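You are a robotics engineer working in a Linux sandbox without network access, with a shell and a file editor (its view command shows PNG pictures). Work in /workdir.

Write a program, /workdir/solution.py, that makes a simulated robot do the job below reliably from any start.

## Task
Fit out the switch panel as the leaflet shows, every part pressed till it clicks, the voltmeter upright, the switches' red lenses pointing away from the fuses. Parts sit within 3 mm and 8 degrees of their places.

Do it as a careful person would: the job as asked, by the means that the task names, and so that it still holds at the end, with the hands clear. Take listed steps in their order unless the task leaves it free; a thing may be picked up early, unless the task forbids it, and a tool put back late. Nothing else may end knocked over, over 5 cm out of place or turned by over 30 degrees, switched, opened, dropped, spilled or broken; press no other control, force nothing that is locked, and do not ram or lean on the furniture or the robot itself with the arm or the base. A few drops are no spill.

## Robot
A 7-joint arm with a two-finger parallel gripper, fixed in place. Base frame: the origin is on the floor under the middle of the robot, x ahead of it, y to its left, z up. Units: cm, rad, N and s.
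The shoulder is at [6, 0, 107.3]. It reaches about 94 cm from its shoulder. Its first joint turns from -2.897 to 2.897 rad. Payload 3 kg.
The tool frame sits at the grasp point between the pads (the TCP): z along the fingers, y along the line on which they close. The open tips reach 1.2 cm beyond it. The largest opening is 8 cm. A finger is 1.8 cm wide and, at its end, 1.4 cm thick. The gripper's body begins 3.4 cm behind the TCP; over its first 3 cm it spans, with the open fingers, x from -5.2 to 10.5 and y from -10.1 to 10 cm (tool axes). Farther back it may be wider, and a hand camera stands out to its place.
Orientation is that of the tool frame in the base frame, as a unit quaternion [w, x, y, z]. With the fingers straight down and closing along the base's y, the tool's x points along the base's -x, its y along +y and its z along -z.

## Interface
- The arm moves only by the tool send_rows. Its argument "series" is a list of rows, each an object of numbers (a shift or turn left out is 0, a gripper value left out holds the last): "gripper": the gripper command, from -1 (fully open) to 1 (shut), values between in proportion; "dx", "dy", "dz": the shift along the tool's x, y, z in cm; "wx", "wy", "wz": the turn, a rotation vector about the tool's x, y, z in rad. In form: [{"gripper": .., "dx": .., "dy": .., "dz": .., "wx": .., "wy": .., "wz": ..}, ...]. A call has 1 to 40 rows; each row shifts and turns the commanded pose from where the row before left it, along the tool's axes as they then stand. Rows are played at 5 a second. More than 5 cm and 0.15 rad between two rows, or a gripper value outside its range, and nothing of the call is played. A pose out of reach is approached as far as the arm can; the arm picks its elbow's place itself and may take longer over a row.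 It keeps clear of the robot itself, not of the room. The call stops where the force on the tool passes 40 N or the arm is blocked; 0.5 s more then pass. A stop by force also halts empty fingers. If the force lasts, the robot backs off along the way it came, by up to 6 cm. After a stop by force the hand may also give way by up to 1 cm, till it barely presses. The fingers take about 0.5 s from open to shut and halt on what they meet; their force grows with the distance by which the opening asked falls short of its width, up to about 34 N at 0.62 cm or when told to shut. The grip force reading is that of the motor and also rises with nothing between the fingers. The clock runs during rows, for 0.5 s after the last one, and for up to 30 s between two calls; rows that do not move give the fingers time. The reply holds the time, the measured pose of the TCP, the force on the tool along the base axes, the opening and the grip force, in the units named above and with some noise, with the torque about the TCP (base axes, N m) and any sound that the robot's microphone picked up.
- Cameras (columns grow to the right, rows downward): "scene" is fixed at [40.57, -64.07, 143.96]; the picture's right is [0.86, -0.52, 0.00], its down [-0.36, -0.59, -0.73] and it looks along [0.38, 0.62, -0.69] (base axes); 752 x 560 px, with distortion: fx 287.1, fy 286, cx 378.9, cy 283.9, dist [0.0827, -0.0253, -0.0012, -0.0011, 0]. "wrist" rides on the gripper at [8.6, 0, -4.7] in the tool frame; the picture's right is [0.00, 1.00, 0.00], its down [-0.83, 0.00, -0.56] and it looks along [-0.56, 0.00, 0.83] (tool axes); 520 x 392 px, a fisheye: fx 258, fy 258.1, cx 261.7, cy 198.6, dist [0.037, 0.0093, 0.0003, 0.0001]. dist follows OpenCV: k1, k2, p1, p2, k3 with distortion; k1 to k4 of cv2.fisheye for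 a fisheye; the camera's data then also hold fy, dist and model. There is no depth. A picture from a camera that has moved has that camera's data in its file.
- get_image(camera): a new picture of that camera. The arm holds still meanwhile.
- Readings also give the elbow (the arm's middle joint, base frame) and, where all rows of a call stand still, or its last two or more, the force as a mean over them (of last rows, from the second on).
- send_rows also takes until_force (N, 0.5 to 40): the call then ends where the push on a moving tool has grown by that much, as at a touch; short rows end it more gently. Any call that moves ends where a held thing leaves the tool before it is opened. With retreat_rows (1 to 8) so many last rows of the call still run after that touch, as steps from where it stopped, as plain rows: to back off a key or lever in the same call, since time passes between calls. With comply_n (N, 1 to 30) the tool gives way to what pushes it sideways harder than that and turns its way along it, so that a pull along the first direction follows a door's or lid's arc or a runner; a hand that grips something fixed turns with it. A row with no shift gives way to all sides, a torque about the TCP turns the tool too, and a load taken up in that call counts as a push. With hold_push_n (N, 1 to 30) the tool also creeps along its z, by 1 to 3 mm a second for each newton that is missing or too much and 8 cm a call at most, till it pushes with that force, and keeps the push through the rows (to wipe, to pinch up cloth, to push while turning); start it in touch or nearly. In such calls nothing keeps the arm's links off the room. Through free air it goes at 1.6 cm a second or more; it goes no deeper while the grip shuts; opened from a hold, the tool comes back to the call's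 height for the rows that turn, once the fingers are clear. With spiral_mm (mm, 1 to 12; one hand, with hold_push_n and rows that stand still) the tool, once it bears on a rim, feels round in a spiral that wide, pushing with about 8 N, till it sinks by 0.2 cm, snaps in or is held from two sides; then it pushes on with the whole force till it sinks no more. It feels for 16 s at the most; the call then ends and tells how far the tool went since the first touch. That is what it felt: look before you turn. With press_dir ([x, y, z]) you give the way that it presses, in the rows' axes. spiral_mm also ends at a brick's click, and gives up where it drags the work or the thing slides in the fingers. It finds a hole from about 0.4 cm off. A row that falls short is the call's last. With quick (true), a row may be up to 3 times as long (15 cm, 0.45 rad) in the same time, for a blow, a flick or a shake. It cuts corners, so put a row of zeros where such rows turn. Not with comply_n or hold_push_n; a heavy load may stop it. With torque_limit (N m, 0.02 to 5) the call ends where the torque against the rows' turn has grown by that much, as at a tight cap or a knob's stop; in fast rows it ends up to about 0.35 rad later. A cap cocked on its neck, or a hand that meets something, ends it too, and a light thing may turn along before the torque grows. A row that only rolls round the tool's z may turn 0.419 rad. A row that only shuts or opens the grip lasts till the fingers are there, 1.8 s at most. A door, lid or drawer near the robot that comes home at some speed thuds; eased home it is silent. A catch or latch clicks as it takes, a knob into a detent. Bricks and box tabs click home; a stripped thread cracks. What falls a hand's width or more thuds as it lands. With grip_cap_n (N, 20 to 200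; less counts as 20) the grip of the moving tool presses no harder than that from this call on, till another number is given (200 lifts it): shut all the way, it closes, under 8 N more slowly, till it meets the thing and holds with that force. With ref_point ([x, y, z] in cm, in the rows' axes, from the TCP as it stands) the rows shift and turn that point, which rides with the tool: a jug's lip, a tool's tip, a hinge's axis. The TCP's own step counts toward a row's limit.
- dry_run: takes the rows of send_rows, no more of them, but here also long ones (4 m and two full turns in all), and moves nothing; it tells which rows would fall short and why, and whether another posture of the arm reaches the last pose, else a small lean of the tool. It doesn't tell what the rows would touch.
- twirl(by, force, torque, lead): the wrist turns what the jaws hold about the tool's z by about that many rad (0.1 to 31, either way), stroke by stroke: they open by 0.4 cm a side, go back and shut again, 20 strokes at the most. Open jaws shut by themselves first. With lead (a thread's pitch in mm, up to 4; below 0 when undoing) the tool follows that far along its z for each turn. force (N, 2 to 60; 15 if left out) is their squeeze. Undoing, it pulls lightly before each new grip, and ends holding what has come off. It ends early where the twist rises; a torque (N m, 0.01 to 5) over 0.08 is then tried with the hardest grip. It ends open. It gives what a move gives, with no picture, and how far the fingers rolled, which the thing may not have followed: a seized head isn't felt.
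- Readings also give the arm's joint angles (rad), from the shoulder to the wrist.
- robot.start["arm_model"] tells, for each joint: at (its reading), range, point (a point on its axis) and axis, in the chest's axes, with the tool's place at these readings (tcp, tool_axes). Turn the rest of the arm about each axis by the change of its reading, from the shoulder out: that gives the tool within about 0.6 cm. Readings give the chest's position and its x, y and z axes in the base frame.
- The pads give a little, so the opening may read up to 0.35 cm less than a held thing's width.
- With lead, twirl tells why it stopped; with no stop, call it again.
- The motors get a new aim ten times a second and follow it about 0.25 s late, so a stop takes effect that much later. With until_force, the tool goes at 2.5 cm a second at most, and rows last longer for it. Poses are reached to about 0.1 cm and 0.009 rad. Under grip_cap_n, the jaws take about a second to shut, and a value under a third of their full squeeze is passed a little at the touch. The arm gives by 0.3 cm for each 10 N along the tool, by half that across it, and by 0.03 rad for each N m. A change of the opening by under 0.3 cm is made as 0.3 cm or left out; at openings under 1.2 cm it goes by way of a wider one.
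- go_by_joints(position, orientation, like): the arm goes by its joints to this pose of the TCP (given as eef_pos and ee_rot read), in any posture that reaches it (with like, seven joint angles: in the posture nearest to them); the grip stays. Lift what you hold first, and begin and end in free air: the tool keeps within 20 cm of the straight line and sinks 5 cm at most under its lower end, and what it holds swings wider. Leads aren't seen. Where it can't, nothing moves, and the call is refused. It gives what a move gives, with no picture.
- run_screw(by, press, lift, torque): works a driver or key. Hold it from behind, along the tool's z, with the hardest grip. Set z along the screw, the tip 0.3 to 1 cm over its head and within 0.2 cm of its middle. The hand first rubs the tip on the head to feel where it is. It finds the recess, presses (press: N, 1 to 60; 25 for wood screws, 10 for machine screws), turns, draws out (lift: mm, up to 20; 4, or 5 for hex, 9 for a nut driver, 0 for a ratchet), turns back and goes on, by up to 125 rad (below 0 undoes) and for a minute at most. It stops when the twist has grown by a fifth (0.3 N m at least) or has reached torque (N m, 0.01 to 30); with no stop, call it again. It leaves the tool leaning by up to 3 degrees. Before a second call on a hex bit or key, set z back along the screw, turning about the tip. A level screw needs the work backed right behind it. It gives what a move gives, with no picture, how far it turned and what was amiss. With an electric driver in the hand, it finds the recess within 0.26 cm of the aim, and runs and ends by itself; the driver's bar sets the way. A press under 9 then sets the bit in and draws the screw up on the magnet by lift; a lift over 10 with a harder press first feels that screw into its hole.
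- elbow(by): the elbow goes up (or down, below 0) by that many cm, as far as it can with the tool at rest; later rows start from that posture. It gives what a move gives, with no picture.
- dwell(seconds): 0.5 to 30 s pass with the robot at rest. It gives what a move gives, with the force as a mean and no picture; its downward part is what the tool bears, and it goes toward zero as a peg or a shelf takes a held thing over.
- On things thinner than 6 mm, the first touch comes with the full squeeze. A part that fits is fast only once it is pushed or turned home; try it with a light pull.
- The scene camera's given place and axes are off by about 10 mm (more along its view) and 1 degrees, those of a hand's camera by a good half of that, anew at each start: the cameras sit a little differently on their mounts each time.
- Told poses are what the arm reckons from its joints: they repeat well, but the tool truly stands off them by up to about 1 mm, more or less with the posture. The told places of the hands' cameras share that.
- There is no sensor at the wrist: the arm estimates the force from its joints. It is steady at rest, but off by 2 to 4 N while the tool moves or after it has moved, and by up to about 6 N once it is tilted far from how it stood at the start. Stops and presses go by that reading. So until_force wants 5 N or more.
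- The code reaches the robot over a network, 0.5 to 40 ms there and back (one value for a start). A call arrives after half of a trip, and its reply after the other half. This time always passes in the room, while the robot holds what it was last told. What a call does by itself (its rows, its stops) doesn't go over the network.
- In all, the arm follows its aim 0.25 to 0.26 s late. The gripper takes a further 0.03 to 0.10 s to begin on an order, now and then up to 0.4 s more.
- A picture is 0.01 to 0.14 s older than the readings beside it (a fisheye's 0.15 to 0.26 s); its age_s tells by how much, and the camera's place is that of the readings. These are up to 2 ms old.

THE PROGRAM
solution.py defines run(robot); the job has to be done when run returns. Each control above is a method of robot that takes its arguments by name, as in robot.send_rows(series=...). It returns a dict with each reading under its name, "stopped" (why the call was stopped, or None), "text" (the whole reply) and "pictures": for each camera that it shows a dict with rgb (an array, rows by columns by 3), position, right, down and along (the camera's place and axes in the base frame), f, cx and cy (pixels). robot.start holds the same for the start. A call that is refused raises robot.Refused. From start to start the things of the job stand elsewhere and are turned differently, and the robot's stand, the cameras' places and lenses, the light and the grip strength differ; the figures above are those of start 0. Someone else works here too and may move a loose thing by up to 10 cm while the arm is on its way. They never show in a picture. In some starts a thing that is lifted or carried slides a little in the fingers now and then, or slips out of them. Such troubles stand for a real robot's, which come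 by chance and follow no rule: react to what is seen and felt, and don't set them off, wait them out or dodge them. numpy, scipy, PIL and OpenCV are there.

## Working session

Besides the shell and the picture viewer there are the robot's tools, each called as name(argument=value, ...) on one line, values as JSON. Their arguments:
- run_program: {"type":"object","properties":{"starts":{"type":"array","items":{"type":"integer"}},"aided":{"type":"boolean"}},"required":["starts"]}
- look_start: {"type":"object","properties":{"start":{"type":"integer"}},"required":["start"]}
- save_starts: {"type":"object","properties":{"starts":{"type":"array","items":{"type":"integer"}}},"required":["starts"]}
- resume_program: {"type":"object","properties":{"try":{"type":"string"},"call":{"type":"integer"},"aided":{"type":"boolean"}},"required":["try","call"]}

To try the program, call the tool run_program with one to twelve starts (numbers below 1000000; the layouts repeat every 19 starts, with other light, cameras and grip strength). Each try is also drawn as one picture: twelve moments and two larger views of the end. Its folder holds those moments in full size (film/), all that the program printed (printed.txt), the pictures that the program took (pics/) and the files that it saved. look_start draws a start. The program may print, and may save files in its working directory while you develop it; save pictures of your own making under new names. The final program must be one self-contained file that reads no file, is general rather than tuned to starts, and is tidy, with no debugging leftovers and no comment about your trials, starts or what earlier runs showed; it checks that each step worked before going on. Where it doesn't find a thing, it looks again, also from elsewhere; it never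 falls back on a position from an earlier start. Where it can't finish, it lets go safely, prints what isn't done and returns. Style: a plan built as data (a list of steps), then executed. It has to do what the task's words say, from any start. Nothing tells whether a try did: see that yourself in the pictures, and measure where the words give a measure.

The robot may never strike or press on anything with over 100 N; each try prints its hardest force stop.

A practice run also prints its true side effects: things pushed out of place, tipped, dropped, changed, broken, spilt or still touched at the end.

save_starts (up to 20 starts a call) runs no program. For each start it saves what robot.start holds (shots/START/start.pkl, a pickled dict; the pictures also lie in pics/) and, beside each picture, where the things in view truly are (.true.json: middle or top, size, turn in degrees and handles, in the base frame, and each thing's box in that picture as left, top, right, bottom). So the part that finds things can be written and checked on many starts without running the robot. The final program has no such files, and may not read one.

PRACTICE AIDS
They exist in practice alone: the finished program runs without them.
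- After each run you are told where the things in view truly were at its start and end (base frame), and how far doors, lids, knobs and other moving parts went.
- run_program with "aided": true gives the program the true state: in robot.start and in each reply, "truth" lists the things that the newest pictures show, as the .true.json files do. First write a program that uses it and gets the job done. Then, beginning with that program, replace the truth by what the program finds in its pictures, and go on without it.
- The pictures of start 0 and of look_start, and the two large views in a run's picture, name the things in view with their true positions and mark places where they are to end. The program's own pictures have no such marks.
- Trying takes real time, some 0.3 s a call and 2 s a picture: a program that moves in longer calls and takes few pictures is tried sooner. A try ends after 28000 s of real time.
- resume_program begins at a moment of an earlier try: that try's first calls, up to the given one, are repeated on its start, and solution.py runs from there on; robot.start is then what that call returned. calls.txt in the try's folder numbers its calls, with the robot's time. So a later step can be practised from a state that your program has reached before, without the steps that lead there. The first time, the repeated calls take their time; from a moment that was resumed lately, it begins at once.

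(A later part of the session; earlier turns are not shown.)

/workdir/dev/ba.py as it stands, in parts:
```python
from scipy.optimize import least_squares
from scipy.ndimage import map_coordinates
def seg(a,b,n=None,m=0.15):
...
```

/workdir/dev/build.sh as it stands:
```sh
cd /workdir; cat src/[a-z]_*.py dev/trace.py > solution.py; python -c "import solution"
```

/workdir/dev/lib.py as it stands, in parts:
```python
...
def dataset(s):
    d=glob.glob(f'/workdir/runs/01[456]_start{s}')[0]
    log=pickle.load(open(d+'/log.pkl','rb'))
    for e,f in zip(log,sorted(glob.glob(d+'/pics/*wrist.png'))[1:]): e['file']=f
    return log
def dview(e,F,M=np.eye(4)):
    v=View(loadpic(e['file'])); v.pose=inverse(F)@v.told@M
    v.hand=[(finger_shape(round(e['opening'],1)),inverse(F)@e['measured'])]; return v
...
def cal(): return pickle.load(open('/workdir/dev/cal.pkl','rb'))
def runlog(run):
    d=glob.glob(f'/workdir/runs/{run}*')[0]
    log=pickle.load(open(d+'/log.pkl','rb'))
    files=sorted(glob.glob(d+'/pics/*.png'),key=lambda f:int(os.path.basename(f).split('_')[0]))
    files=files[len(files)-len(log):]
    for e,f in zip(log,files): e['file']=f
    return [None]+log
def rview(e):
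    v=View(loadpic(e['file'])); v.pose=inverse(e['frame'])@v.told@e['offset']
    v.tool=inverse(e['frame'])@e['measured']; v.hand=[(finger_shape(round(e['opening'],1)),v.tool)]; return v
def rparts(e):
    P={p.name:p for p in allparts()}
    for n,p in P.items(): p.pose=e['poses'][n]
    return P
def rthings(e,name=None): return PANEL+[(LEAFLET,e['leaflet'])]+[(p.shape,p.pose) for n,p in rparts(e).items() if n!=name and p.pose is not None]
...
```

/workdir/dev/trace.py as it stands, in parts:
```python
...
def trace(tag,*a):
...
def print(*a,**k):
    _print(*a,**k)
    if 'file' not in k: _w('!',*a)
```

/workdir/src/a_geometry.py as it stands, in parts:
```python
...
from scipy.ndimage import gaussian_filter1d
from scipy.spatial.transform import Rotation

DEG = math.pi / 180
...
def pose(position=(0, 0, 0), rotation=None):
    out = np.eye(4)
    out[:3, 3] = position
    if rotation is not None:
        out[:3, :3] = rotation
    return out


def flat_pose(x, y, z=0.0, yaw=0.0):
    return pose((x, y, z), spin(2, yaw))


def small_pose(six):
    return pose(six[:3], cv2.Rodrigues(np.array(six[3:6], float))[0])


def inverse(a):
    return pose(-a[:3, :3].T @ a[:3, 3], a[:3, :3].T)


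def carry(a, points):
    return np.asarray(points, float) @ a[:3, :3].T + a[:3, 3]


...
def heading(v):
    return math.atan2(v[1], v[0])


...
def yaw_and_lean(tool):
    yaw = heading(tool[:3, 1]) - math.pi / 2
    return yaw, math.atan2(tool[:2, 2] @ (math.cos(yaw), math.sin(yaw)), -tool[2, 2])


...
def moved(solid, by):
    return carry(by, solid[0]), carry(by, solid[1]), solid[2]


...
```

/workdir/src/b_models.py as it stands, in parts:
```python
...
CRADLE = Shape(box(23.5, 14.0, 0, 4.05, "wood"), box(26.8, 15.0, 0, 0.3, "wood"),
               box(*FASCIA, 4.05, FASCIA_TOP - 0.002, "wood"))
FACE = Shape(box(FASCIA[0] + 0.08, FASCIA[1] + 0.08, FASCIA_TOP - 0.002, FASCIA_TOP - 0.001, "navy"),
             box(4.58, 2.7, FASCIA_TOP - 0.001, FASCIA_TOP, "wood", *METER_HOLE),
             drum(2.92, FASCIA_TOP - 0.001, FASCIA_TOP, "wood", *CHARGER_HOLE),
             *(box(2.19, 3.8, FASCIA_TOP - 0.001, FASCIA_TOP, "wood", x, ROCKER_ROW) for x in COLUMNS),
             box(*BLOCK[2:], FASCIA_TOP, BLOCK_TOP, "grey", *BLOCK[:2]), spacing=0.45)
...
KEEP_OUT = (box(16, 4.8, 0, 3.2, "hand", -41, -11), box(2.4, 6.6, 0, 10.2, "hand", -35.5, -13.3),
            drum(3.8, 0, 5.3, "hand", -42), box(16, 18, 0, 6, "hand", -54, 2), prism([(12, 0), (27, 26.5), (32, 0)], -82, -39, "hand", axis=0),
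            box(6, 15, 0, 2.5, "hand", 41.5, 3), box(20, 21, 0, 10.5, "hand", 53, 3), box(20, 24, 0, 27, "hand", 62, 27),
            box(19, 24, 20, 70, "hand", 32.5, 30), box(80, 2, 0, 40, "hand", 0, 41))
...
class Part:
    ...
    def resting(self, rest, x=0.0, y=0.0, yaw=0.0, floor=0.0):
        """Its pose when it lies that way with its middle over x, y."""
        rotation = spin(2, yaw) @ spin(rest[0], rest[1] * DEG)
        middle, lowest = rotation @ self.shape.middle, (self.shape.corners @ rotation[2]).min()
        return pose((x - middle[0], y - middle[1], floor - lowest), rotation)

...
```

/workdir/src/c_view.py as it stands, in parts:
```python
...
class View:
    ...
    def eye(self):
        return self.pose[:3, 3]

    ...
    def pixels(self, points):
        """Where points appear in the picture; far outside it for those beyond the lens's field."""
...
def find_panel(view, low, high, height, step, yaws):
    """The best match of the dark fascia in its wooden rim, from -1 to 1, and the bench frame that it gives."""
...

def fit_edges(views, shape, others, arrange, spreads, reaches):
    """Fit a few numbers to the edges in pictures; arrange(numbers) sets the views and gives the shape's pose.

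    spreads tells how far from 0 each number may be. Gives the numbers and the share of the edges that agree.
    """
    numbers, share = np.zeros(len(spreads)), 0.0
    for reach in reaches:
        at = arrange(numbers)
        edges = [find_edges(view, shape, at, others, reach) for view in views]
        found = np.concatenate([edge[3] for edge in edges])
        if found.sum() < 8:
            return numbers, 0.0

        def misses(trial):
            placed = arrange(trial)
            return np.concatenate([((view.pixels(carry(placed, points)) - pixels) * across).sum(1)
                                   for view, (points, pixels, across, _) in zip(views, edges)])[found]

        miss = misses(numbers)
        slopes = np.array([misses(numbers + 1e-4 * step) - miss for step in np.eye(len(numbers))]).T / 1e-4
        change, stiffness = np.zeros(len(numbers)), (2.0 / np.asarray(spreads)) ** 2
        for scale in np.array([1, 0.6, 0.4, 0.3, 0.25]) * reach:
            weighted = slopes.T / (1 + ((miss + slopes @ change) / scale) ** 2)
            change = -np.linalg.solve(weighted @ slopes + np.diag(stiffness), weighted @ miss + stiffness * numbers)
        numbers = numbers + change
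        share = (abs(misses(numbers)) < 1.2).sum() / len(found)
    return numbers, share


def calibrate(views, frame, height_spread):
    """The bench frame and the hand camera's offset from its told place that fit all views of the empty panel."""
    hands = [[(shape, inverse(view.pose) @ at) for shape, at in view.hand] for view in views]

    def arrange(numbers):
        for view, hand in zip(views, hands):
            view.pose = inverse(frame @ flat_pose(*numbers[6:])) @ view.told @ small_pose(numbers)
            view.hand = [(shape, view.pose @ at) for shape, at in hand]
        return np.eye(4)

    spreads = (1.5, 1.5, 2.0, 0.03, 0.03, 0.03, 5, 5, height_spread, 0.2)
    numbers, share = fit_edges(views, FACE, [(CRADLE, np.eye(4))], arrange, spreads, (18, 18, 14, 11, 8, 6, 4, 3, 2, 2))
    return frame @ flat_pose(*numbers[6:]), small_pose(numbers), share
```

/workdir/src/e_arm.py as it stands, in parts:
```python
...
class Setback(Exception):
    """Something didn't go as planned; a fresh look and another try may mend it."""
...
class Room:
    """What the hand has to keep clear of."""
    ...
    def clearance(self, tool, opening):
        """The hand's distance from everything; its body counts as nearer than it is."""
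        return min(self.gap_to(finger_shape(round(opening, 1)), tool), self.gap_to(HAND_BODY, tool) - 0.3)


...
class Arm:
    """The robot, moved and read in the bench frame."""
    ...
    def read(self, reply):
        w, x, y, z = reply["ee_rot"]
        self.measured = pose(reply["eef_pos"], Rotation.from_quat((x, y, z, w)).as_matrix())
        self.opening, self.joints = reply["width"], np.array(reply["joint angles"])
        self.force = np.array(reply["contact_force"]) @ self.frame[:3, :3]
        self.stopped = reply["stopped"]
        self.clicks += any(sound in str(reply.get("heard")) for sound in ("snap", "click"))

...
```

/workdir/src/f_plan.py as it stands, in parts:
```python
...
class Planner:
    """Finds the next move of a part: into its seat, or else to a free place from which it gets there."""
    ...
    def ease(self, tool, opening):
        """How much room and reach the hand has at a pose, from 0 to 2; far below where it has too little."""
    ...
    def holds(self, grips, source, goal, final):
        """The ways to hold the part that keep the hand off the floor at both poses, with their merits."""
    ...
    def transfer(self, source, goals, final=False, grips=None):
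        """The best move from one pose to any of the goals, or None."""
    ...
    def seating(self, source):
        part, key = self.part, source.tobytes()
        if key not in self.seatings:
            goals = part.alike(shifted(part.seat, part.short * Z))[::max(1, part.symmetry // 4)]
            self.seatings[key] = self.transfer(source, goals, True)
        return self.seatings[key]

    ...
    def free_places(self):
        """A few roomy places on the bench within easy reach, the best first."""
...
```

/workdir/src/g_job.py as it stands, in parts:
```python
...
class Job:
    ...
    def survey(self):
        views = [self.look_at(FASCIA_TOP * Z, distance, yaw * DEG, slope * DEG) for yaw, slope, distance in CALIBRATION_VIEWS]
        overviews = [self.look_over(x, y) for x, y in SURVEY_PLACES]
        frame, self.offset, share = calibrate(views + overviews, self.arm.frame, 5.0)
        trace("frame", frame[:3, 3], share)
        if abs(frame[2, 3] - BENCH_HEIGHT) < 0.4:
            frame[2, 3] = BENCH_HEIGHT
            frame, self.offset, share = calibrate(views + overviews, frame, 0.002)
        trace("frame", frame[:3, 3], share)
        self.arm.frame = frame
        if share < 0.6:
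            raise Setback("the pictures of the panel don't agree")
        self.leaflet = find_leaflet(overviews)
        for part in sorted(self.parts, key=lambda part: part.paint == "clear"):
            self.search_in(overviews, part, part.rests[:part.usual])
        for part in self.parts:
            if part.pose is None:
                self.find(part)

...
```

View /tmp/m.png

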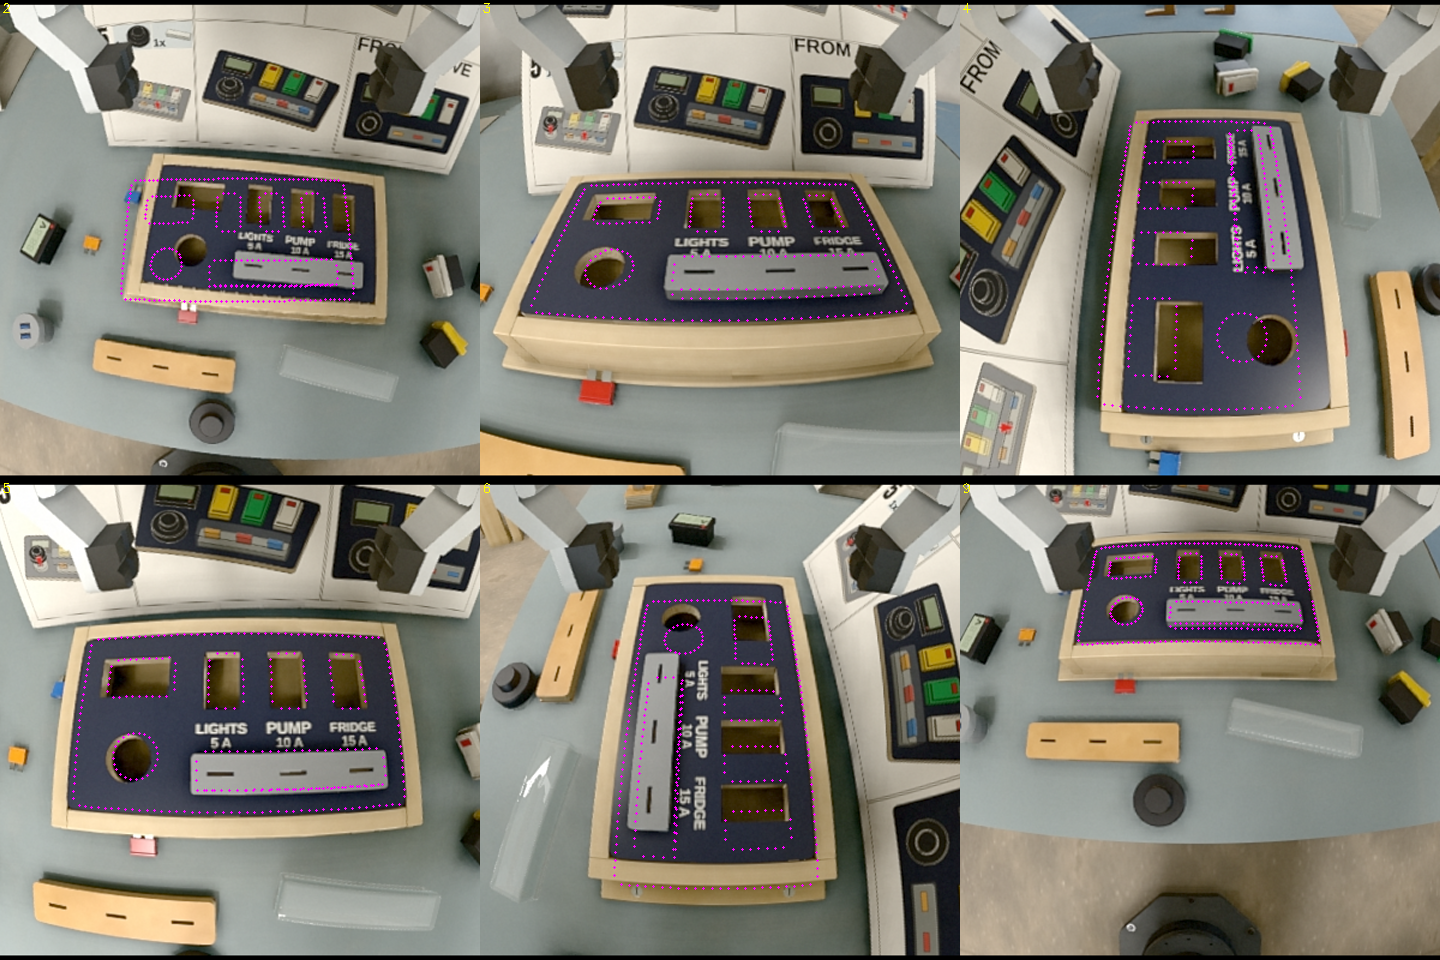

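```bash
cd /workdir; export OMP_NUM_THREADS=1 OPENBLAS_NUM_THREADS=1; python - <<'E'
import re
p='src/c_view.py'; s=open(p).read()
s=s.replace('''def fit_edges(views, shape, others, arrange, spreads, reaches):
    """Fit a few numbers to the edges in pictures; arrange(numbers) sets the views and gives the shape's pose.

    spreads tells how far from 0 each number may be. Gives the numbers and the share of the edges that agree.
    """
    numbers, share = np.zeros(len(spreads)), 0.0
''','''def fit_edges(views, shape, others, arrange, spreads, reaches, start=0.0):
    """Fit a few numbers to the edges in pictures; arrange(numbers) sets the views and gives the shape's pose.

    spreads tells how far from 0 each number may be. Gives the numbers and the share of the edges that agree.
    """
    numbers, share = start + np.zeros(len(spreads)), 0.0
''')
i=s.index('def calibrate(')
s=s[:i]+'''def calibrate(close, wide, frame):
    """The bench frame and the hand camera's offset from its told place that fit all views of the empty panel.

    The close views see the whole panel from different sides. Also gives how well the worst of them agrees.
    """
    views, rim, corners = close + wide, [(CRADLE, np.eye(4))], FACE.solids[0][1]
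    hands = [[(shape, inverse(view.pose) @ at) for shape, at in view.hand] for view in views]
    matches = [find_panel(view, (-22, -20), (22, 20), 0, 0.25, np.arange(-6, 7, 2) * DEG)[1] for view in close]
    targets = np.array([view.pixels(carry(at, corners)) for view, at in zip(close, matches)])
    spreads = np.array([1.5, 1.5, 2.0, 0.03, 0.03, 0.03, 5, 5, 2, 0.2])

    def arrange(numbers):
        for view, hand in zip(views, hands):
            view.pose = inverse(frame @ flat_pose(*numbers[6:])) @ view.told @ small_pose(numbers)
            view.hand = [(shape, view.pose @ at) for shape, at in hand]
        return np.eye(4)

    def misses(numbers):
        arrange(numbers)
        return np.r_[(np.array([view.pixels(corners) for view in close]) - targets).ravel(), 15 * numbers / spreads]

    numbers = least_squares(misses, 0 * spreads, x_scale=spreads).x
    numbers, _ = fit_edges(views, FACE, rim, arrange, spreads, (14, 14, 11, 8, 6, 4, 3, 2), numbers)
    if abs(numbers[8]) < 0.4:
        spreads[8] = 0.002
    numbers, _ = fit_edges(views, FACE, rim, arrange, spreads, (4, 3, 2, 2), numbers)
    shares = [fit_edges([view], FACE, rim, lambda _: np.eye(4), [1], [2])[1] for view in close]
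    return frame @ flat_pose(*numbers[6:]), small_pose(numbers), min(shares)
'''
open(p,'w').write(s)
p='src/a_geometry.py'; s=open(p).read()
s=s.replace("from scipy.spatial.transform","from scipy.optimize import least_squares\nfrom scipy.spatial.transform")
open(p,'w').write(s)
E
cat > dev/evalcal.py <<'E'
exec(open('/workdir/dev/lib.py').read())
for run in sys.argv[1:]:
    L=runlog(run)
    views=[rview(L[k]) for k in range(3,13)]
    t=time.time()
    F,M,share=calibrate(views[:4],views[4:],L[3]['frame'])
    tr=[t for t in L[3]['truth'] or [] if 'fascia' in t['name']]
    print(run,L[3]['frame'][:3,3],F[:3,3],round(heading(F[:2,0])/DEG,2),M[:3,3],round(share,2),tr and (tr[0]['centre'],tr[0]['yaw']),round(time.time()-t,1))
E
python dev/evalcal.py 026_start7 022_start7 022_start1 022_start3 022_start8 021_start1; cat dev/collect.py | head -40
```

```text
026_start7 [72.985 -3.883 74.   ] [72.077 -3.004 74.   ] -89.96 [ 0.581 -0.698  0.437] 0.85 ([72.0, -3.0, 78.2], -90.0) 1.9
022_start7 [72.959 -3.634 74.   ] [72.086 -3.012 74.   ] -89.94 [ 0.589 -0.729  0.439] 0.85 ([72.0, -3.0, 78.2], -90.0) 1.4
022_start1 [56.471 31.13  74.   ] [56.608 31.075 74.   ] -45.09 [-0.055  0.225  0.901] 0.85 ([56.6, 31.1, 78.2], -45.0) 1.6
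022_start3 [71.15 -3.25 74.  ] [72.004 -3.051 74.   ] -89.97 [ 0.061  0.578 -0.271] 0.78 ([72.0, -3.0, 78.2], -90.0) 1.4
022_start8 [31.681 55.376 74.   ] [31.717 55.845 74.   ] -44.88 [0.601 0.085 0.73 ] 0.7 ([31.8, 55.9, 78.2], -45.0) 1.5


def run(robot):
    import pickle
    arm = Arm(robot)
    start = {c: View(p) for c, p in robot.start["pictures"].items()}
    mount = inverse(arm.measured) @ start["wrist"].told
    score, arm.frame = find_panel(start["scene"], (-30, -95), (100, 95), BENCH_HEIGHT, 0.7, np.arange(0, 360, 6) * DEG)
    room = Room(CRADLE.solids + LEAFLETS.solids + (box(140, 40, 0, 4, 'x'),))
    log, truth = [], {}
    def snap(tag):
        arm.follow([], rest=2)
        o = robot.get_image(camera="wrist")
        truth.update({t["name"]: t for t in o.get("truth", [])})
        log.append(dict(tag=tag, measured=arm.measured, opening=arm.opening, truth=o.get("truth"), joints=arm.joints))
        pickle.dump(log, open("log.pkl", "wb"))
        return View(o["pictures"]["wrist"])
    def look(tag, target, distance, yaws, elevations):
        for e in elevations:
            for yaw in yaws:
                axes = tool_axes(yaw * DEG, (55.8 - e) * DEG)
                tool = pose(np.array(target) - axes @ (mount[:3, 3] + distance * mount[:3, 2]), axes)
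                if room.admits(tool, 8, 1.5) and arm.reaches(tool, room):
                    try:
                        arm.travel(tool, room)
                    except Setback as s:
                        print(tag, s)
                    return snap(tag)
        print(tag, "no view")
    v = look("over", (0, 0, 4.3), 28, (90,), (75, 65, 55))
    v.pose = inverse(arm.frame) @ v.told
    s2, better = find_panel(v, (-22, -20), (22, 20), 0, 0.25, np.arange(-12, 13, 2) * DEG)
    arm.frame = arm.frame @ better
    log[-1]["frame"] = arm.frame
    for yaw, e, d in ((90, 45, 19), (0, 62, 20), (90, 90, 19), (180, 62, 20)):
        look("cal", (0, 0, 4.3), d, (yaw, yaw + 15, yaw - 15), (e, e - 10, e - 20))
    for x, y in ((-21, 10), (-21, -11), (0, -11), (21, -11), (21, 10), (0, 11)):
        look("survey", (x, y, 0), 28, (90, 70, 110), (75, 65, 55, 45))
    look("leaflet", (0, 26, 13), 30, (90,), (35, 45))
    for name in ("voltmeter", "charger", "yellow rocker", "green rocker", "white rocker", "orange blade", "red blade", "blue blade", "dust cap", "fuse cover"):Traceback (most recent call last):
  File "/workdir/dev/evalcal.py", line 3, in <module>
    L=runlog(run)
  File "<string>", line 38, in runlog
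FileNotFoundError: [Errno 2] No such file or directory: '/workdir/runs/021_start1/log.pkl'
```

```bash
cd /workdir; export OMP_NUM_THREADS=1 OPENBLAS_NUM_THREADS=1; cat > dev/evalcal2.py <<'E'
exec(open('/workdir/dev/lib.py').read())
C=cal()
for s in range(19):
    log=dataset(s); F0=log[0]['frame']
    close=[dview(e,F0) for e in log if e['tag']=='cal']; wide=[dview(e,F0) for e in log if e['tag']=='survey']
    F,M,share=calibrate(close,wide,F0)
    tr=[t for e in log for t in e['truth'] or [] if 'fascia' in t['name']]
    print(s,len(close),len(wide),F[:3,3]-(tr[0]['centre'] if tr else 0)+(0,0,4.2),round(heading(F[:2,0])/DEG-(tr[0]['yaw'] if tr else 0),2),M[:3,3],round(share,2))
E
python dev/evalcal2.py
```

```text
0 4 6 [ 0.022 -0.082  0.   ] 0.02 [ 0.53  -0.236  0.579] 0.77
1 4 6 [ 0.017 -0.01  -0.   ] -0.1 [-0.031  0.254  0.909] 0.87
2 4 6 [-0.097  0.028  0.   ] 0.01 [0.526 0.151 1.572] 0.73
3 4 6 [ 0.026 -0.042  0.   ] 0.0 [ 0.079  0.596 -0.276] 0.76
4 4 6 [-0.    -0.138 -0.   ] 0.03 [0.601 0.634 1.082] 0.82
5 4 6 [-0.018  0.071 -0.   ] 0.04 [ 0.379 -0.284  0.686] 0.81
6 4 6 [-0.009 -0.007  0.   ] 0.04 [ 0.134 -0.449 -0.827] 0.84
7 4 6 [0.076 0.005 0.   ] 0.02 [ 0.594 -0.733  0.44 ] 0.82
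8 4 6 [-0.072 -0.064  0.   ] 0.01 [0.594 0.112 0.739] 0.65
9 4 6 [ 0.024 -0.07   0.   ] 0.05 [ 0.12   0.383 -0.752] 0.82
10 4 6 [ 0.038 -0.094  0.   ] -0.03 [-0.085  0.015 -0.46 ] 0.77
11 4 6 [-0.019 -0.039  0.   ] 0.04 [0.261 0.188 0.   ] 0.85
12 4 6 [-0.152  0.028 -0.   ] 0.01 [-0.435  0.331 -0.377] 0.83
13 4 6 [-0.064 -0.04  -0.   ] -0.0 [0.009 0.457 0.985] 0.87
14 4 6 [-0.042 -0.076  0.   ] -0.02 [ 0.281  0.001 -0.299] 0.84
15 4 6 [-0.036 -0.139  0.   ] -0.07 [ 0.283 -0.086 -0.71 ] 0.88
16 4 6 [-0.034 -0.074  0.   ] -0.04 [ 0.221 -0.626 -0.382] 0.85
17 4 6 [ 0.048 -0.017 -0.   ] -0.05 [ 0.627  0.138 -0.051] 0.72
18 4 6 [-0.006  0.122  0.   ] 0.03 [-0.19   0.295 -0.739] 0.77
```

```bash
cd /workdir; python - <<'E'
p='src/g_job.py'; s=open(p).read()
old=s[s.index("        frame, self.offset, share = calibrate(views + overviews, self.arm.frame, 5.0)"):s.index("        self.leaflet = find_leaflet")]
s=s.replace(old,'''        frame, offset, share = calibrate(views, overviews, self.arm.frame)
        trace("frame", frame[:3, 3], share)
        if share < 0.45:
            raise Setback("the pictures of the panel don't agree")
        self.arm.frame, self.offset = frame, offset
''')
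open(p,'w').write(s)
E
sh dev/build.sh
```

```text
(no output)
```

run_program(starts=[7], aided=true)

```text
start 7: the program ran to its end; ended at 1460 s after 1070 calls; force stops 0; side effects: none; picture: runs/027_start7/film.png
truly, at the start (base frame, cm): battery voltmeter middle [69.3, 20.7, 75.4], turned -18.0 degrees; round charger middle [59.6, 19.5, 75.7], turned 105.0 degrees; yellow rocker switch middle [62.5, -23.5, 75.2], turned 133.0 degrees; green rocker switch middle [69.6, -30.7, 75.2], turned 64.0 degrees; white rocker switch middle [69.9, -23.4, 75.2], turned -74.0 degrees; orange blade fuse middle [69.6, 15.2, 74.3], turned 83.0 degrees; red blade fuse middle [64.0, 3.5, 74.4], turned -91.0 degrees; blue blade fuse middle [75.8, 11.2, 74.5], turned -96.0 degrees; clear fuse cover middle [59.4, -11.5, 75.2], turned -103.0 degrees; black dust cap middle [53.7, 0.1, 75.0], turned 166.0 degrees; switch panel fascia middle [72.0, -3.0, 78.2], turned -90.0 degrees; swivel spout middle [58.7, 32.5, 79.3], turned -90.0 degrees
truly, at the end (base frame, cm): orange blade fuse middle [69.6, 15.2, 74.3], turned 83.0 degrees; red blade fuse middle [64.0, 3.5, 74.4], turned -91.0 degrees; blue blade fuse middle [62.1, 20.9, 74.9], turned -60.0 degrees; clear fuse cover middle [59.4, -11.5, 75.2], turned -103.0 degrees; black dust cap middle [53.7, 0.1, 75.0], turned 166.0 degrees; swivel spout middle [58.7, 32.5, 79.3], turned -90.0 degrees; red inlet valve middle [61.0, 38.0, 76.0], turned -90.0 degrees; black riser middle [72.0, 39.0, 76.6], turned -90.0 degrees; yellow outlet valve middle [61.0, 43.0, 76.0], turned -90.0 degrees; switch panel fascia middle [72.0, -3.1, 78.2], turned -90.0 degrees; leaflet middle [92.0, -4.8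, 87.3], turned -89.0 degrees
Setback: the fingers closed to 0.1 cm on the blue fuse.
Setback: the blue fuse doesn't get any nearer to its seat.
Setback: the blue fuse doesn't get any nearer to its seat.
Setback: the blue fuse doesn't get any nearer to its seat.
Setback: the blue fuse doesn't get any nearer to its seat.
Setback: the blue fuse doesn't get any nearer to its seat.
Not done: fit the blue fuse, fit the red fuse, fit the orange fuse, fit the dust cap, fit the fuse cover, inspect the panel
unfitted ['blue fuse', 'red fuse', 'orange fuse', 'dust cap', 'fuse cover'] calls 1070 cpu 401
```

```bash
cd /workdir; grep -v '^   [0-9]' runs/027_start7/trace.txt | sed -n 24,150p | cut -c1-190
```

```text
# plan charger final w3.68 o5.08 rough False merit 4.0 pick [-226.6    0. ] place [-240.    0.] at [-6.4 -2.5  1.8] hold [0.   0.   3.93]
# spot charger 
      [sup 8.0 col 0.41 edge 0.68 exp 1.00] [-22.63 -12.37   1.71] yaw 14.2 true-est [ 0.12 -0.11 -0.01] tyaw 195 tilt 0
> pick charger
> bring charger
> insert charger
# hold charger 
      [-6.35 -2.58  7.2 ] yaw -0.0 true-est [ 0.14 -0.1   0.1 ] tyaw 180 tilt 0 
      [-6.3  -2.67  7.32] yaw -0.0 true-est [ 0.09 -0.02 -0.02] tyaw 180 tilt 0 0.76 [-0.03  0.05 -0.12 -1.04]
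# felt 0 0.03 [-0.18  0.04] 0
# pushed -0.11 1
> press_home charger
> approach voltmeter
# plan voltmeter final w4.88 o6.28 rough False merit 4.0 pick [-198.11    0.  ] place [90.  0.] at [-6.4  2.7  2.3] hold [0.   0.   3.43]
# spot voltmeter 
      [sup 19.6 col 0.94 edge 1.00 exp 1.00] [-23.79  -2.69   1.4 ] yaw 71.9 true-est [ 0.09 -0.09  0.  ] tyaw 72 tilt 0
> pick voltmeter
> bring voltmeter
> insert voltmeter
# hold voltmeter 
      [-6.41  2.72  7.02] yaw 0.4 true-est [ 0.01 -0.1   0.08] tyaw -0 tilt 0 
      [-6.41  2.76  7.1 ] yaw 0.4 true-est [ 0.01 -0.14 -0.  ] tyaw -0 tilt 0 0.77 [-0.   -0.04 -0.09  0.09]
# felt 0 0.12 [ 0.06 -0.05] 0
# pushed -0.03 1
> press_home voltmeter
> approach white switch
# plan white switch stage w4.34 o5.74 rough False merit 4.0 pick [ 15.18 -10.  ] place [  0. -10.] at [ 30.   -16.     1.03] hold [0.2  0.   2.72]
# spot white switch 
      [sup 12.7 col 0.89 edge 0.79 exp 1.00] [20.45 -2.13  1.2 ] yaw 15.7 true-est [-0.06 -0.06 -0.  ] tyaw 16 tilt 85
> pick white switch
> bring white switch
> put_down white switch
> approach white switch
# plan white switch stage w4.34 o5.74 rough False merit 2.0 pick [ 0. 30.] place [  0.  -55.1] at [ 28.   -16.    -0.04] hold [0.85 0.   2.77]
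# spot white switch 
      [sup 16.1 col 0.71 edge 0.48 exp 1.00] [ 28.18 -15.88   1.2 ] yaw 3.3 true-est [-0.19 -0.12 -0.  ] tyaw -0 tilt 85
# spot white switch 
      [sup 14.1 col 0.64 edge 0.96 exp 1.00] [ 27.98 -15.87   1.2 ] yaw 0.7 true-est [ 0.01 -0.13 -0.  ] tyaw -0 tilt 85
> pick white switch
> bring white switch
> put_down white switch
> approach white switch
# plan white switch final w4.34 o5.74 rough False merit 4.0 pick [0. 0.] place [0. 0.] at [7.2 2.4 1.9] hold [0.   0.   3.83]
# spot white switch 
      [sup 16.9 col 0.79 edge 0.90 exp 1.00] [ 28.05 -15.84   1.97] yaw 1.4 true-est [-0.06 -0.16  0.03] tyaw 1 tilt 0
> pick white switch
> bring white switch
> insert white switch
# hold white switch 
      [7.18 2.44 7.43] yaw -0.1 true-est [-0.08 -0.03 -0.03] tyaw -0 tilt 0 
      [7.35 2.44 7.32] yaw -0.1 true-est [-0.25 -0.03  0.08] tyaw -0 tilt 0 0.72 [-0.16  0.    0.11  0.24]
# felt 0 0.12 [ 0.02 -0.11] 0
# pushed -0.03 1
> press_home white switch
> approach green switch
# plan green switch stage w4.34 o5.74 rough False merit 3.0 pick [-26.01 -40.  ] place [-225.    45.1] at [27.   -1.   -0.04] hold [ 0.36 -0.    3.62]
# spot green switch 
      [sup 13.6 col 0.85 edge 0.89 exp 1.00] [27.76 -2.45  1.2 ] yaw 153.8 true-est [-0.06 -0.05 -0.  ] tyaw 154 tilt 85
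> pick green switch
> bring green switch
> put_down green switch
> approach green switch
# plan green switch final w4.34 o5.74 rough False merit 4.0 pick [-225.    0.] place [-180.    0.] at [3.2 2.4 1.9] hold [0.   0.   3.83]
# spot green switch 
      [sup 17.1 col 0.83 edge 0.90 exp 1.00] [26.97 -0.91  1.97] yaw -44.0 true-est [ 0.03 -0.09  0.03] tyaw -44 tilt 0
> pick green switch
> bring green switch
> insert green switch
# hold green switch 
      [3.18 2.33 7.56] yaw 0.2 true-est [ 0.12 -0.02  0.04] tyaw -0 tilt 0 
      [3.12 2.33 7.58] yaw 0.2 true-est [ 0.18 -0.02  0.02] tyaw -0 tilt 0 0.70 [ 0.09  0.   -0.02 -0.73]
# felt 0 0.09 [-0.02 -0.07] 0
# pushed -0.04 1
> press_home green switch
> approach yellow switch
# plan yellow switch stage w4.34 o5.74 rough False merit 3.6 pick [ 42.63 -45.  ] place [-180.    40.1] at [ 24.   -11.    -0.04] hold [0.35 0.   2.73]
# spot yellow switch 
      [sup 13.6 col 0.92 edge 1.00 exp 1.00] [20.5  -9.47  1.2 ] yaw -137.7 true-est [-0.01 -0.12 -0.  ] tyaw 223 tilt 85
> pick yellow switch
> bring yellow switch
> put_down yellow switch
> approach yellow switch
# plan yellow switch final w4.34 o5.74 rough False merit 4.0 pick [0. 0.] place [0. 0.] at [-0.8  2.4  1.9] hold [0.   0.   3.83]
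# spot yellow switch 
      [sup 15.7 col 0.86 edge 0.92 exp 1.00] [ 24.   -10.85   1.97] yaw -0.3 true-est [-0.01 -0.14  0.03] tyaw -0 tilt 0
> pick yellow switch
> bring yellow switch
> insert yellow switch
# hold yellow switch 
      [-0.82  2.46  7.46] yaw 0.1 true-est [-0.08 -0.04  0.04] tyaw -0 tilt 0 
      [-0.65  2.46  7.42] yaw 0.1 true-est [-0.25 -0.04  0.08] tyaw -0 tilt 0 0.35 [-0.1  -0.    0.04  2.33]
# felt 0 0.12 [ 0.14 -0.03] 0
# pushed -0.03 1
> press_home yellow switch
> approach blue fuse
# plan blue fuse stage wNone o0.00 rough None merit 0.0 pick [-240.    0.] place [-240.    0.] at [-21.04   4.8    0.2 ] hold [-0.6   1.51  1.1 ]
# spot blue fuse 
      [sup 2.0 col 0.57 edge 0.70 exp 1.00] [-14.27   3.95   0.24] yaw 0.7 true-est [ 0.07 -0.23  0.26] tyaw -6 tilt 87
> slide blue fuse
> approach blue fuse
# plan blue fuse stage w2.4868908993650836 o3.89 rough True merit 3.3 pick [-150.  -10.] place [-150.  -10.] at [-24.01  -9.04   0.2 ] hold [0.03 1.22 1.06]
# spot blue fuse 
      [sup -3.2 col -0.94 edge 0.00 exp 1.00] [-17.8    2.66   0.24] yaw 120.0 true-est [2.2  1.16 0.66] tyaw 82 tilt 87
# spot blue fuse 
      [sup -3.1 col -1.00 edge 0.00 exp 1.00] [-17.8    3.21   0.24] yaw 180.0 true-est [2.2  0.61 0.66] tyaw 82 tilt 87
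> find blue fuse
# search blue fuse 
      [-15.6    3.88   0.91] yaw -107.5 true-est [-0.   -0.06 -0.01] tyaw 82 tilt 87
# plan blue fuse stage w1.7636110701434817 o3.16 rough True merit 2.8 pick [-150.  -20.] place [-150.  -20.] at [-23.89  -9.05   0.87] hold [-0.65  0.05  1.05]
# spot blue fuse 
      [sup 0.7 col 0.32 edge 0.72 exp 1.00] [-15.7    3.86   0.91] yaw -97.5 true-est [ 0.1  -0.04 -0.01] tyaw 82 tilt 87
> pick blue fuse
! Setback: the fingers closed to 0.1 cm on the blue fuse.
> recover
> approach blue fuse
# plan blue fuse stage w1.0379264024774866 o2.44 rough True merit 2.7 pick [-255.  -10.] place [-165.  -10.] at [-24.95  -9.87   0.87] hold [-1.05 -0.1   1.05]
# spot blue fuse 
      [sup 1.8 col 0.80 edge 0.72 exp 1.00] [-17.24   3.05   0.91] yaw -147.2 true-est [ 0.03 -0.13 -0.01] tyaw 31 tilt 87
# plan blue fuse stage w0.5645464139266824 o1.96 rough True merit 4.0 pick [-150.  -10.] place [-150.  -10.] at [-23.19  -9.48   0.87] hold [-0.55  0.04  0.99]
# spot blue fuse 
      [sup 0.5 col 0.37 edge 0.85 exp 1.00] [-17.22   3.     0.91] yaw -150.3 true-est [ 0.02 -0.08 -0.01] tyaw 31 tilt 87
> pick blue fuse
> bring blue fuse
> put_down blue fuse
> approach blue fuse
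# plan blue fuse stage w0.5645464139266831 o1.96 rough True merit 4.5 pick [-150.    0.] place [-150.    0.] at [-23.19  -9.48   0.87] hold [-0.42  0.04  0.98]
# spot blue fuse 
```

View /workdir/runs/027_start7/film.png

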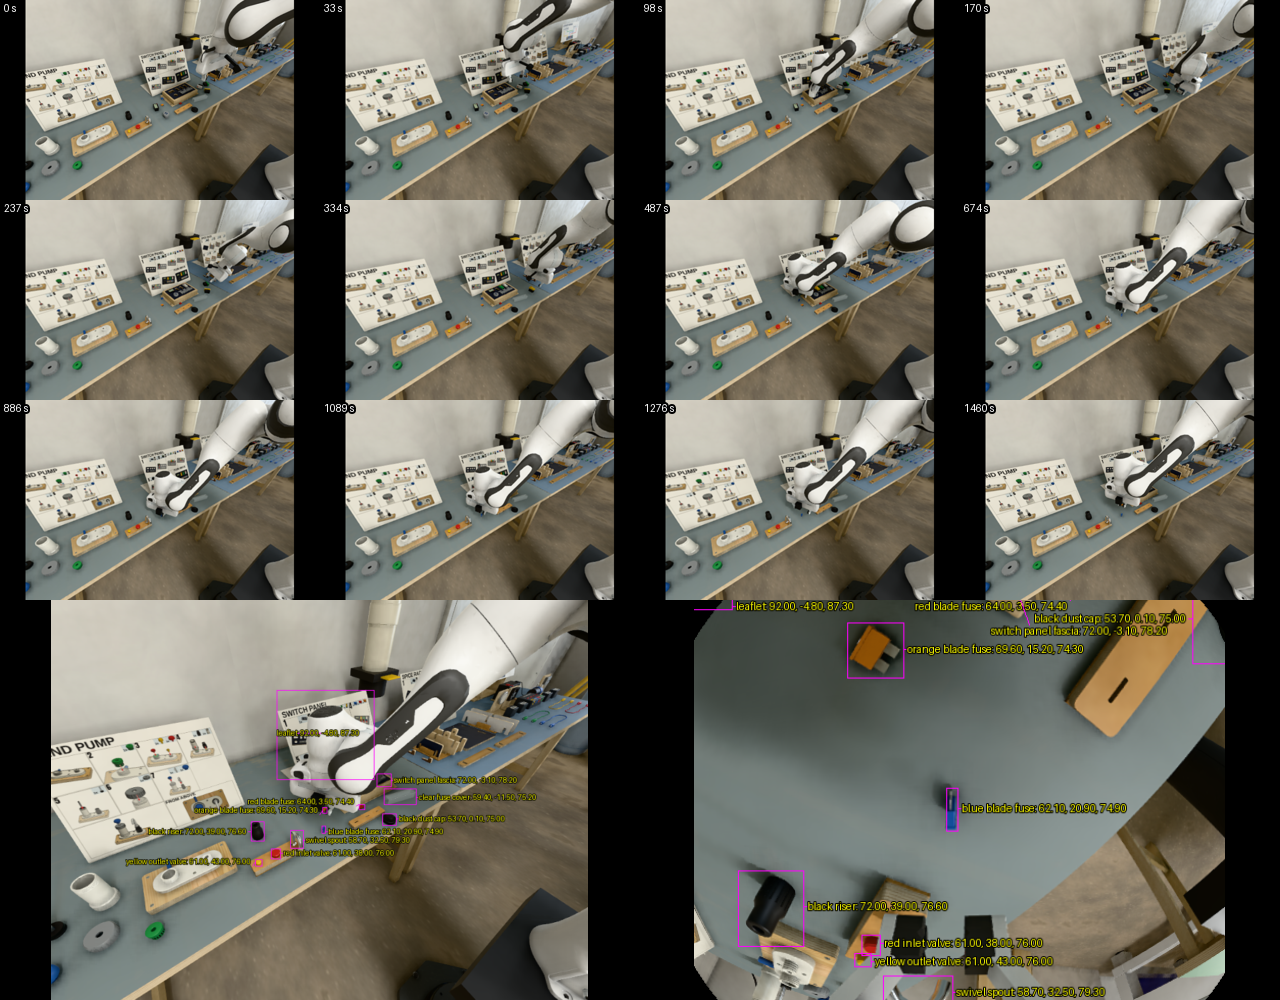

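```bash
cd /workdir; export OMP_NUM_THREADS=1 OPENBLAS_NUM_THREADS=1; cat dev/evalplan.py; cat > /tmp/a.py <<'E'
exec(open('/workdir/dev/lib.py').read())
L=runlog('027'); e=L[-1]
class R: start=dict(ee_rot=[0,0,1,0],eef_pos=[39,0,105],width=8,contact_force=[0,0,0],stopped=None,**{"joint angles":[0]*7})
arm=Arm(R()); arm.frame=e['frame']
P=rparts(e); part=P['blue fuse']
solids=[moved(s,at) for sh,at in rthings(e,'blue fuse') if sh is not FACE for s in sh.solids]
room=Room([*solids,FACE.solids[-1],*KEEP_OUT])
pl=Planner(arm,room,part); src=part.pose; print(src)
print(pl.transfer(src,[src]))
for m,g,h in pl.holds(part.grips,src,src,False): print(round(m,2),g.width,np.array(yaw_and_lean(src@h))/DEG,h[:3,3],pl.ease(src@h,g.width+.9),pl.own.clearance(h,g.width+.9))
print(pl.seating(src), pl.free_places)
for yaw in np.arange(8)*45:
  for rest in part.rests:
    g=part.resting(rest,*pl.free_places[0][:2],yaw*DEG); m=pl.seating(g); print(yaw,rest,m and round(m.merit,1), bool(pl.transfer(src,[g])))
E
python /tmp/a.py 2>&1 | tail -90
```

```text
exec(open('/workdir/dev/lib.py').read())
C=cal()
ORDER=['charger','voltmeter','white switch','green switch','yellow switch','blue fuse','red fuse','orange fuse','dust cap','fuse cover']
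class FA(Arm):
    def __init__(s,F): s.frame=F; s.out_of_reach=[]
def one(s):
    found=pickle.load(open('/workdir/dev/found%d.pkl'%s,'rb')); arm=FA(C[s][0])
    parts={p.name:p for p in allparts()}
    for n,p in parts.items(): p.pose=found[n]
    out='%d'%s;t0=time.time()
    for n in ORDER:
        p=parts[n]
        room=Room([*CRADLE.solids,FACE.solids[-1],*RACK.solids,*KEEP_OUT,moved(LEAFLET.solids[0],found['leaflet'])]+[moved(x,q.pose) for q in parts.values() if q is not p for x in q.shape.solids])
        out+=' '+n[:3]+':'
        for k in range(4):
            m=Planner(arm,room,p).next_move()
            if not m: out+='NONE%s'%p.middle.round(1); break
            out+='%.1f'%m.merit+('S' if m.grip is None else 'R'*m.grip.rough)+('' if m.final else '>'); p.pose=m.goal
            if m.final: break
        p.pose=p.seat
    return out+' [%.0fs]'%(time.time()-t0)
import multiprocessing as mp
cv2.setNumThreads(1)
with mp.Pool(2) as P:
    for o in P.imap(one,range(19)): print(o,flush=True)
-0.01 0.5 [-147.184  -10.   ] [-1.038  0.     1.349] 2.0 0.4299999999997567
-0.61 0.5 [-147.184  -10.   ] [-1.437  0.     1.368] 2.0 0.4299999999997567
0.56 0.5 [-147.184   20.   ] [-0.636  0.     1.33 ] 1.584324881729242 0.4299999999997567
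-0.19 0.5 [-147.184   20.   ] [-1.135  0.     1.354] 1.7553349533920197 0.4299999999997567
-0.79 0.5 [-147.184   20.   ] [-1.535  0.     1.372] 1.8921430107222423 0.4299999999997567
0.56 0.5 [-147.184  -20.   ] [-0.636  0.     1.33 ] 1.5658129065820858 0.4299999999997567
-0.19 0.5 [-147.184  -20.   ] [-1.135  0.     1.354] 1.4602899480941118 0.4299999999997567
-0.79 0.5 [-147.184  -20.   ] [-1.535  0.     1.372] 1.416626510288468 0.4299999999997567
0.25 0.5 [-147.184   30.   ] [-0.689  0.     1.333] -inf 0.4299999999997567
-0.5 0.5 [-147.184   30.   ] [-1.189  0.     1.356] -inf 0.4299999999997567
-1.1 0.5 [-147.184   30.   ] [-1.588  0.     1.375] -inf 0.4299999999997567
0.25 0.5 [-147.184  -30.   ] [-0.689  0.     1.333] -inf 0.4299999999997567
-0.5 0.5 [-147.184  -30.   ] [-1.189  0.     1.356] -inf 0.4299999999997567
-1.1 0.5 [-147.184  -30.   ] [-1.588  0.     1.375] -inf 0.4299999999997567
0.05 0.5 [-147.184   35.   ] [-0.869  0.     1.341] -inf 0.4299999999997567
-0.7 0.5 [-147.184   35.   ] [-1.368  0.     1.365] -inf 0.4299999999997567
-1.3 0.5 [-147.184   35.   ] [-1.768  0.     1.383] -inf 0.4299999999997567
-0.17 0.5 [-147.184   40.   ] [-1.723  0.     1.381] -inf 0.4299999999997567
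-0.17 0.5 [-147.184  -40.   ] [-0.698  0.     1.333] -inf 0.4299999999997567
-0.92 0.5 [-147.184  -40.   ] [-1.197  0.     1.356] -inf 0.4299999999997567
-1.52 0.5 [-147.184  -40.   ] [-1.597  0.     1.375] -inf 0.4299999999997567
-0.43 0.5 [-147.184  -45.   ] [-0.685  0.     1.332] -inf 0.4299999999997567
-1.18 0.5 [-147.184  -45.   ] [-1.184  0.     1.356] -inf 0.4299999999997567
-1.78 0.5 [-147.184  -45.   ] [-1.584  0.     1.375] -inf 0.4299999999997567
-0.72 0.5 [-147.184  -50.   ] [-0.661  0.     1.331] -inf 0.4299999999997567
-1.47 0.5 [-147.184  -50.   ] [-1.16   0.     1.355] -inf 0.4299999999997567
-2.07 0.5 [-147.184  -50.   ] [-1.56   0.     1.374] -inf 0.4299999999997567
-1.04 0.5 [-147.184  -55.   ] [-1.128  0.     1.353] -inf 0.4299999999997567
-1.79 0.5 [-147.184  -55.   ] [-1.628  0.     1.377] -inf 0.4299999999997567
0.8 0.5 [32.816  0.   ] [-0.4    0.     1.319] -inf 0.42999999999975846
0.05 0.5 [32.816  0.   ] [-0.9    0.     1.342] -inf 0.42999999999975846
-0.55 0.5 [32.816  0.   ] [-1.299  0.     1.361] -inf 0.42999999999975846
0.74 0.5 [32.816 10.   ] [-0.538  0.     1.325] -inf 0.4299999999997567
-0.01 0.5 [32.816 10.   ] [-1.038  0.     1.349] -inf 0.4299999999997567
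-0.61 0.5 [32.816 10.   ] [-1.437  0.     1.368] -inf 0.4299999999997567
0.74 0.5 [ 32.816 -10.   ] [-0.538  0.     1.325] 1.6168314633519467 0.4299999999997567
-0.01 0.5 [ 32.816 -10.   ] [-1.038  0.     1.349] 1.6168314633519467 0.4299999999997567
-0.61 0.5 [ 32.816 -10.   ] [-1.437  0.     1.368] 1.6168314633519467 0.4299999999997567
0.56 0.5 [32.816 20.   ] [-0.636  0.     1.33 ] -inf 0.4299999999997567
-0.19 0.5 [32.816 20.   ] [-1.135  0.     1.354] -inf 0.4299999999997567
-0.79 0.5 [32.816 20.   ] [-1.535  0.     1.372] -inf 0.4299999999997567
0.56 0.5 [ 32.816 -20.   ] [-0.636  0.     1.33 ] 2.0 0.4299999999997567
-0.19 0.5 [ 32.816 -20.   ] [-1.135  0.     1.354] 2.0 0.4299999999997567
-0.79 0.5 [ 32.816 -20.   ] [-1.535  0.     1.372] 2.0 0.4299999999997567
0.25 0.5 [32.816 30.   ] [-0.689  0.     1.333] -inf 0.4299999999997567
-0.5 0.5 [32.816 30.   ] [-1.189  0.     1.356] -inf 0.4299999999997567
-1.1 0.5 [32.816 30.   ] [-1.588  0.     1.375] -inf 0.4299999999997567
0.25 0.5 [ 32.816 -30.   ] [-0.689  0.     1.333] 2.0 0.4299999999997567
-0.5 0.5 [ 32.816 -30.   ] [-1.189  0.     1.356] 2.0 0.4299999999997567
-1.1 0.5 [ 32.816 -30.   ] [-1.588  0.     1.375] 2.0 0.4299999999997567
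0.05 0.5 [32.816 35.   ] [-0.869  0.     1.341] -inf 0.4299999999997567
-0.7 0.5 [32.816 35.   ] [-1.368  0.     1.365] -inf 0.4299999999997567
-1.3 0.5 [32.816 35.   ] [-1.768  0.     1.383] -inf 0.4299999999997567
-0.17 0.5 [32.816 40.   ] [-1.723  0.     1.381] -inf 0.4299999999997567
-0.17 0.5 [ 32.816 -40.   ] [-0.698  0.     1.333] 2.0 0.4299999999997567
-0.92 0.5 [ 32.816 -40.   ] [-1.197  0.     1.356] 2.0 0.4299999999997567
-1.52 0.5 [ 32.816 -40.   ] [-1.597  0.     1.375] 2.0 0.4299999999997567
-0.43 0.5 [ 32.816 -45.   ] [-0.685  0.     1.332] 1.9574260209827299 0.4299999999997567
-1.18 0.5 [ 32.816 -45.   ] [-1.184  0.     1.356] 2.0 0.4299999999997567
-1.78 0.5 [ 32.816 -45.   ] [-1.584  0.     1.375] 2.0 0.4299999999997567
-0.72 0.5 [ 32.816 -50.   ] [-0.661  0.     1.331] 1.6728588202913286 0.4299999999997567
-1.47 0.5 [ 32.816 -50.   ] [-1.16   0.     1.355] 1.8206220918758482 0.4299999999997567
-2.07 0.5 [ 32.816 -50.   ] [-1.56   0.     1.374] 1.8206220918758482 0.4299999999997567
-1.04 0.5 [ 32.816 -55.   ] [-1.128  0.     1.353] 1.5645165627987392 0.4299999999997567
-1.79 0.5 [ 32.816 -55.   ] [-1.628  0.     1.377] 1.5987241367017748 0.4299999999997567
None [array([-24. , -10. ,   0.2]), array([-27. ,  -1. ,   0.2]), array([-28. , -16. ,   0.2]), array([-20. , -16. ,   0.2]), array([ 22. , -13. ,   0.2]), array([-28. ,   6. ,   0.2])]
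0 (0, 87.3) None False
0 (1, 87.3) None True
0 (0, 180) None False
45 (0, 87.3) None False
45 (1, 87.3) None True
45 (0, 180) None False
90 (0, 87.3) None False
90 (1, 87.3) None False
90 (0, 180) None False
135 (0, 87.3) 1.8 False
135 (1, 87.3) None True
135 (0, 180) None False
180 (0, 87.3) 1.8 False
180 (1, 87.3) None True
180 (0, 180) None False
225 (0, 87.3) None False
225 (1, 87.3) None True
225 (0, 180) None False
270 (0, 87.3) None False
270 (1, 87.3) None True
270 (0, 180) None False
315 (0, 87.3) None False
315 (1, 87.3) None True
315 (0, 180) None False
```

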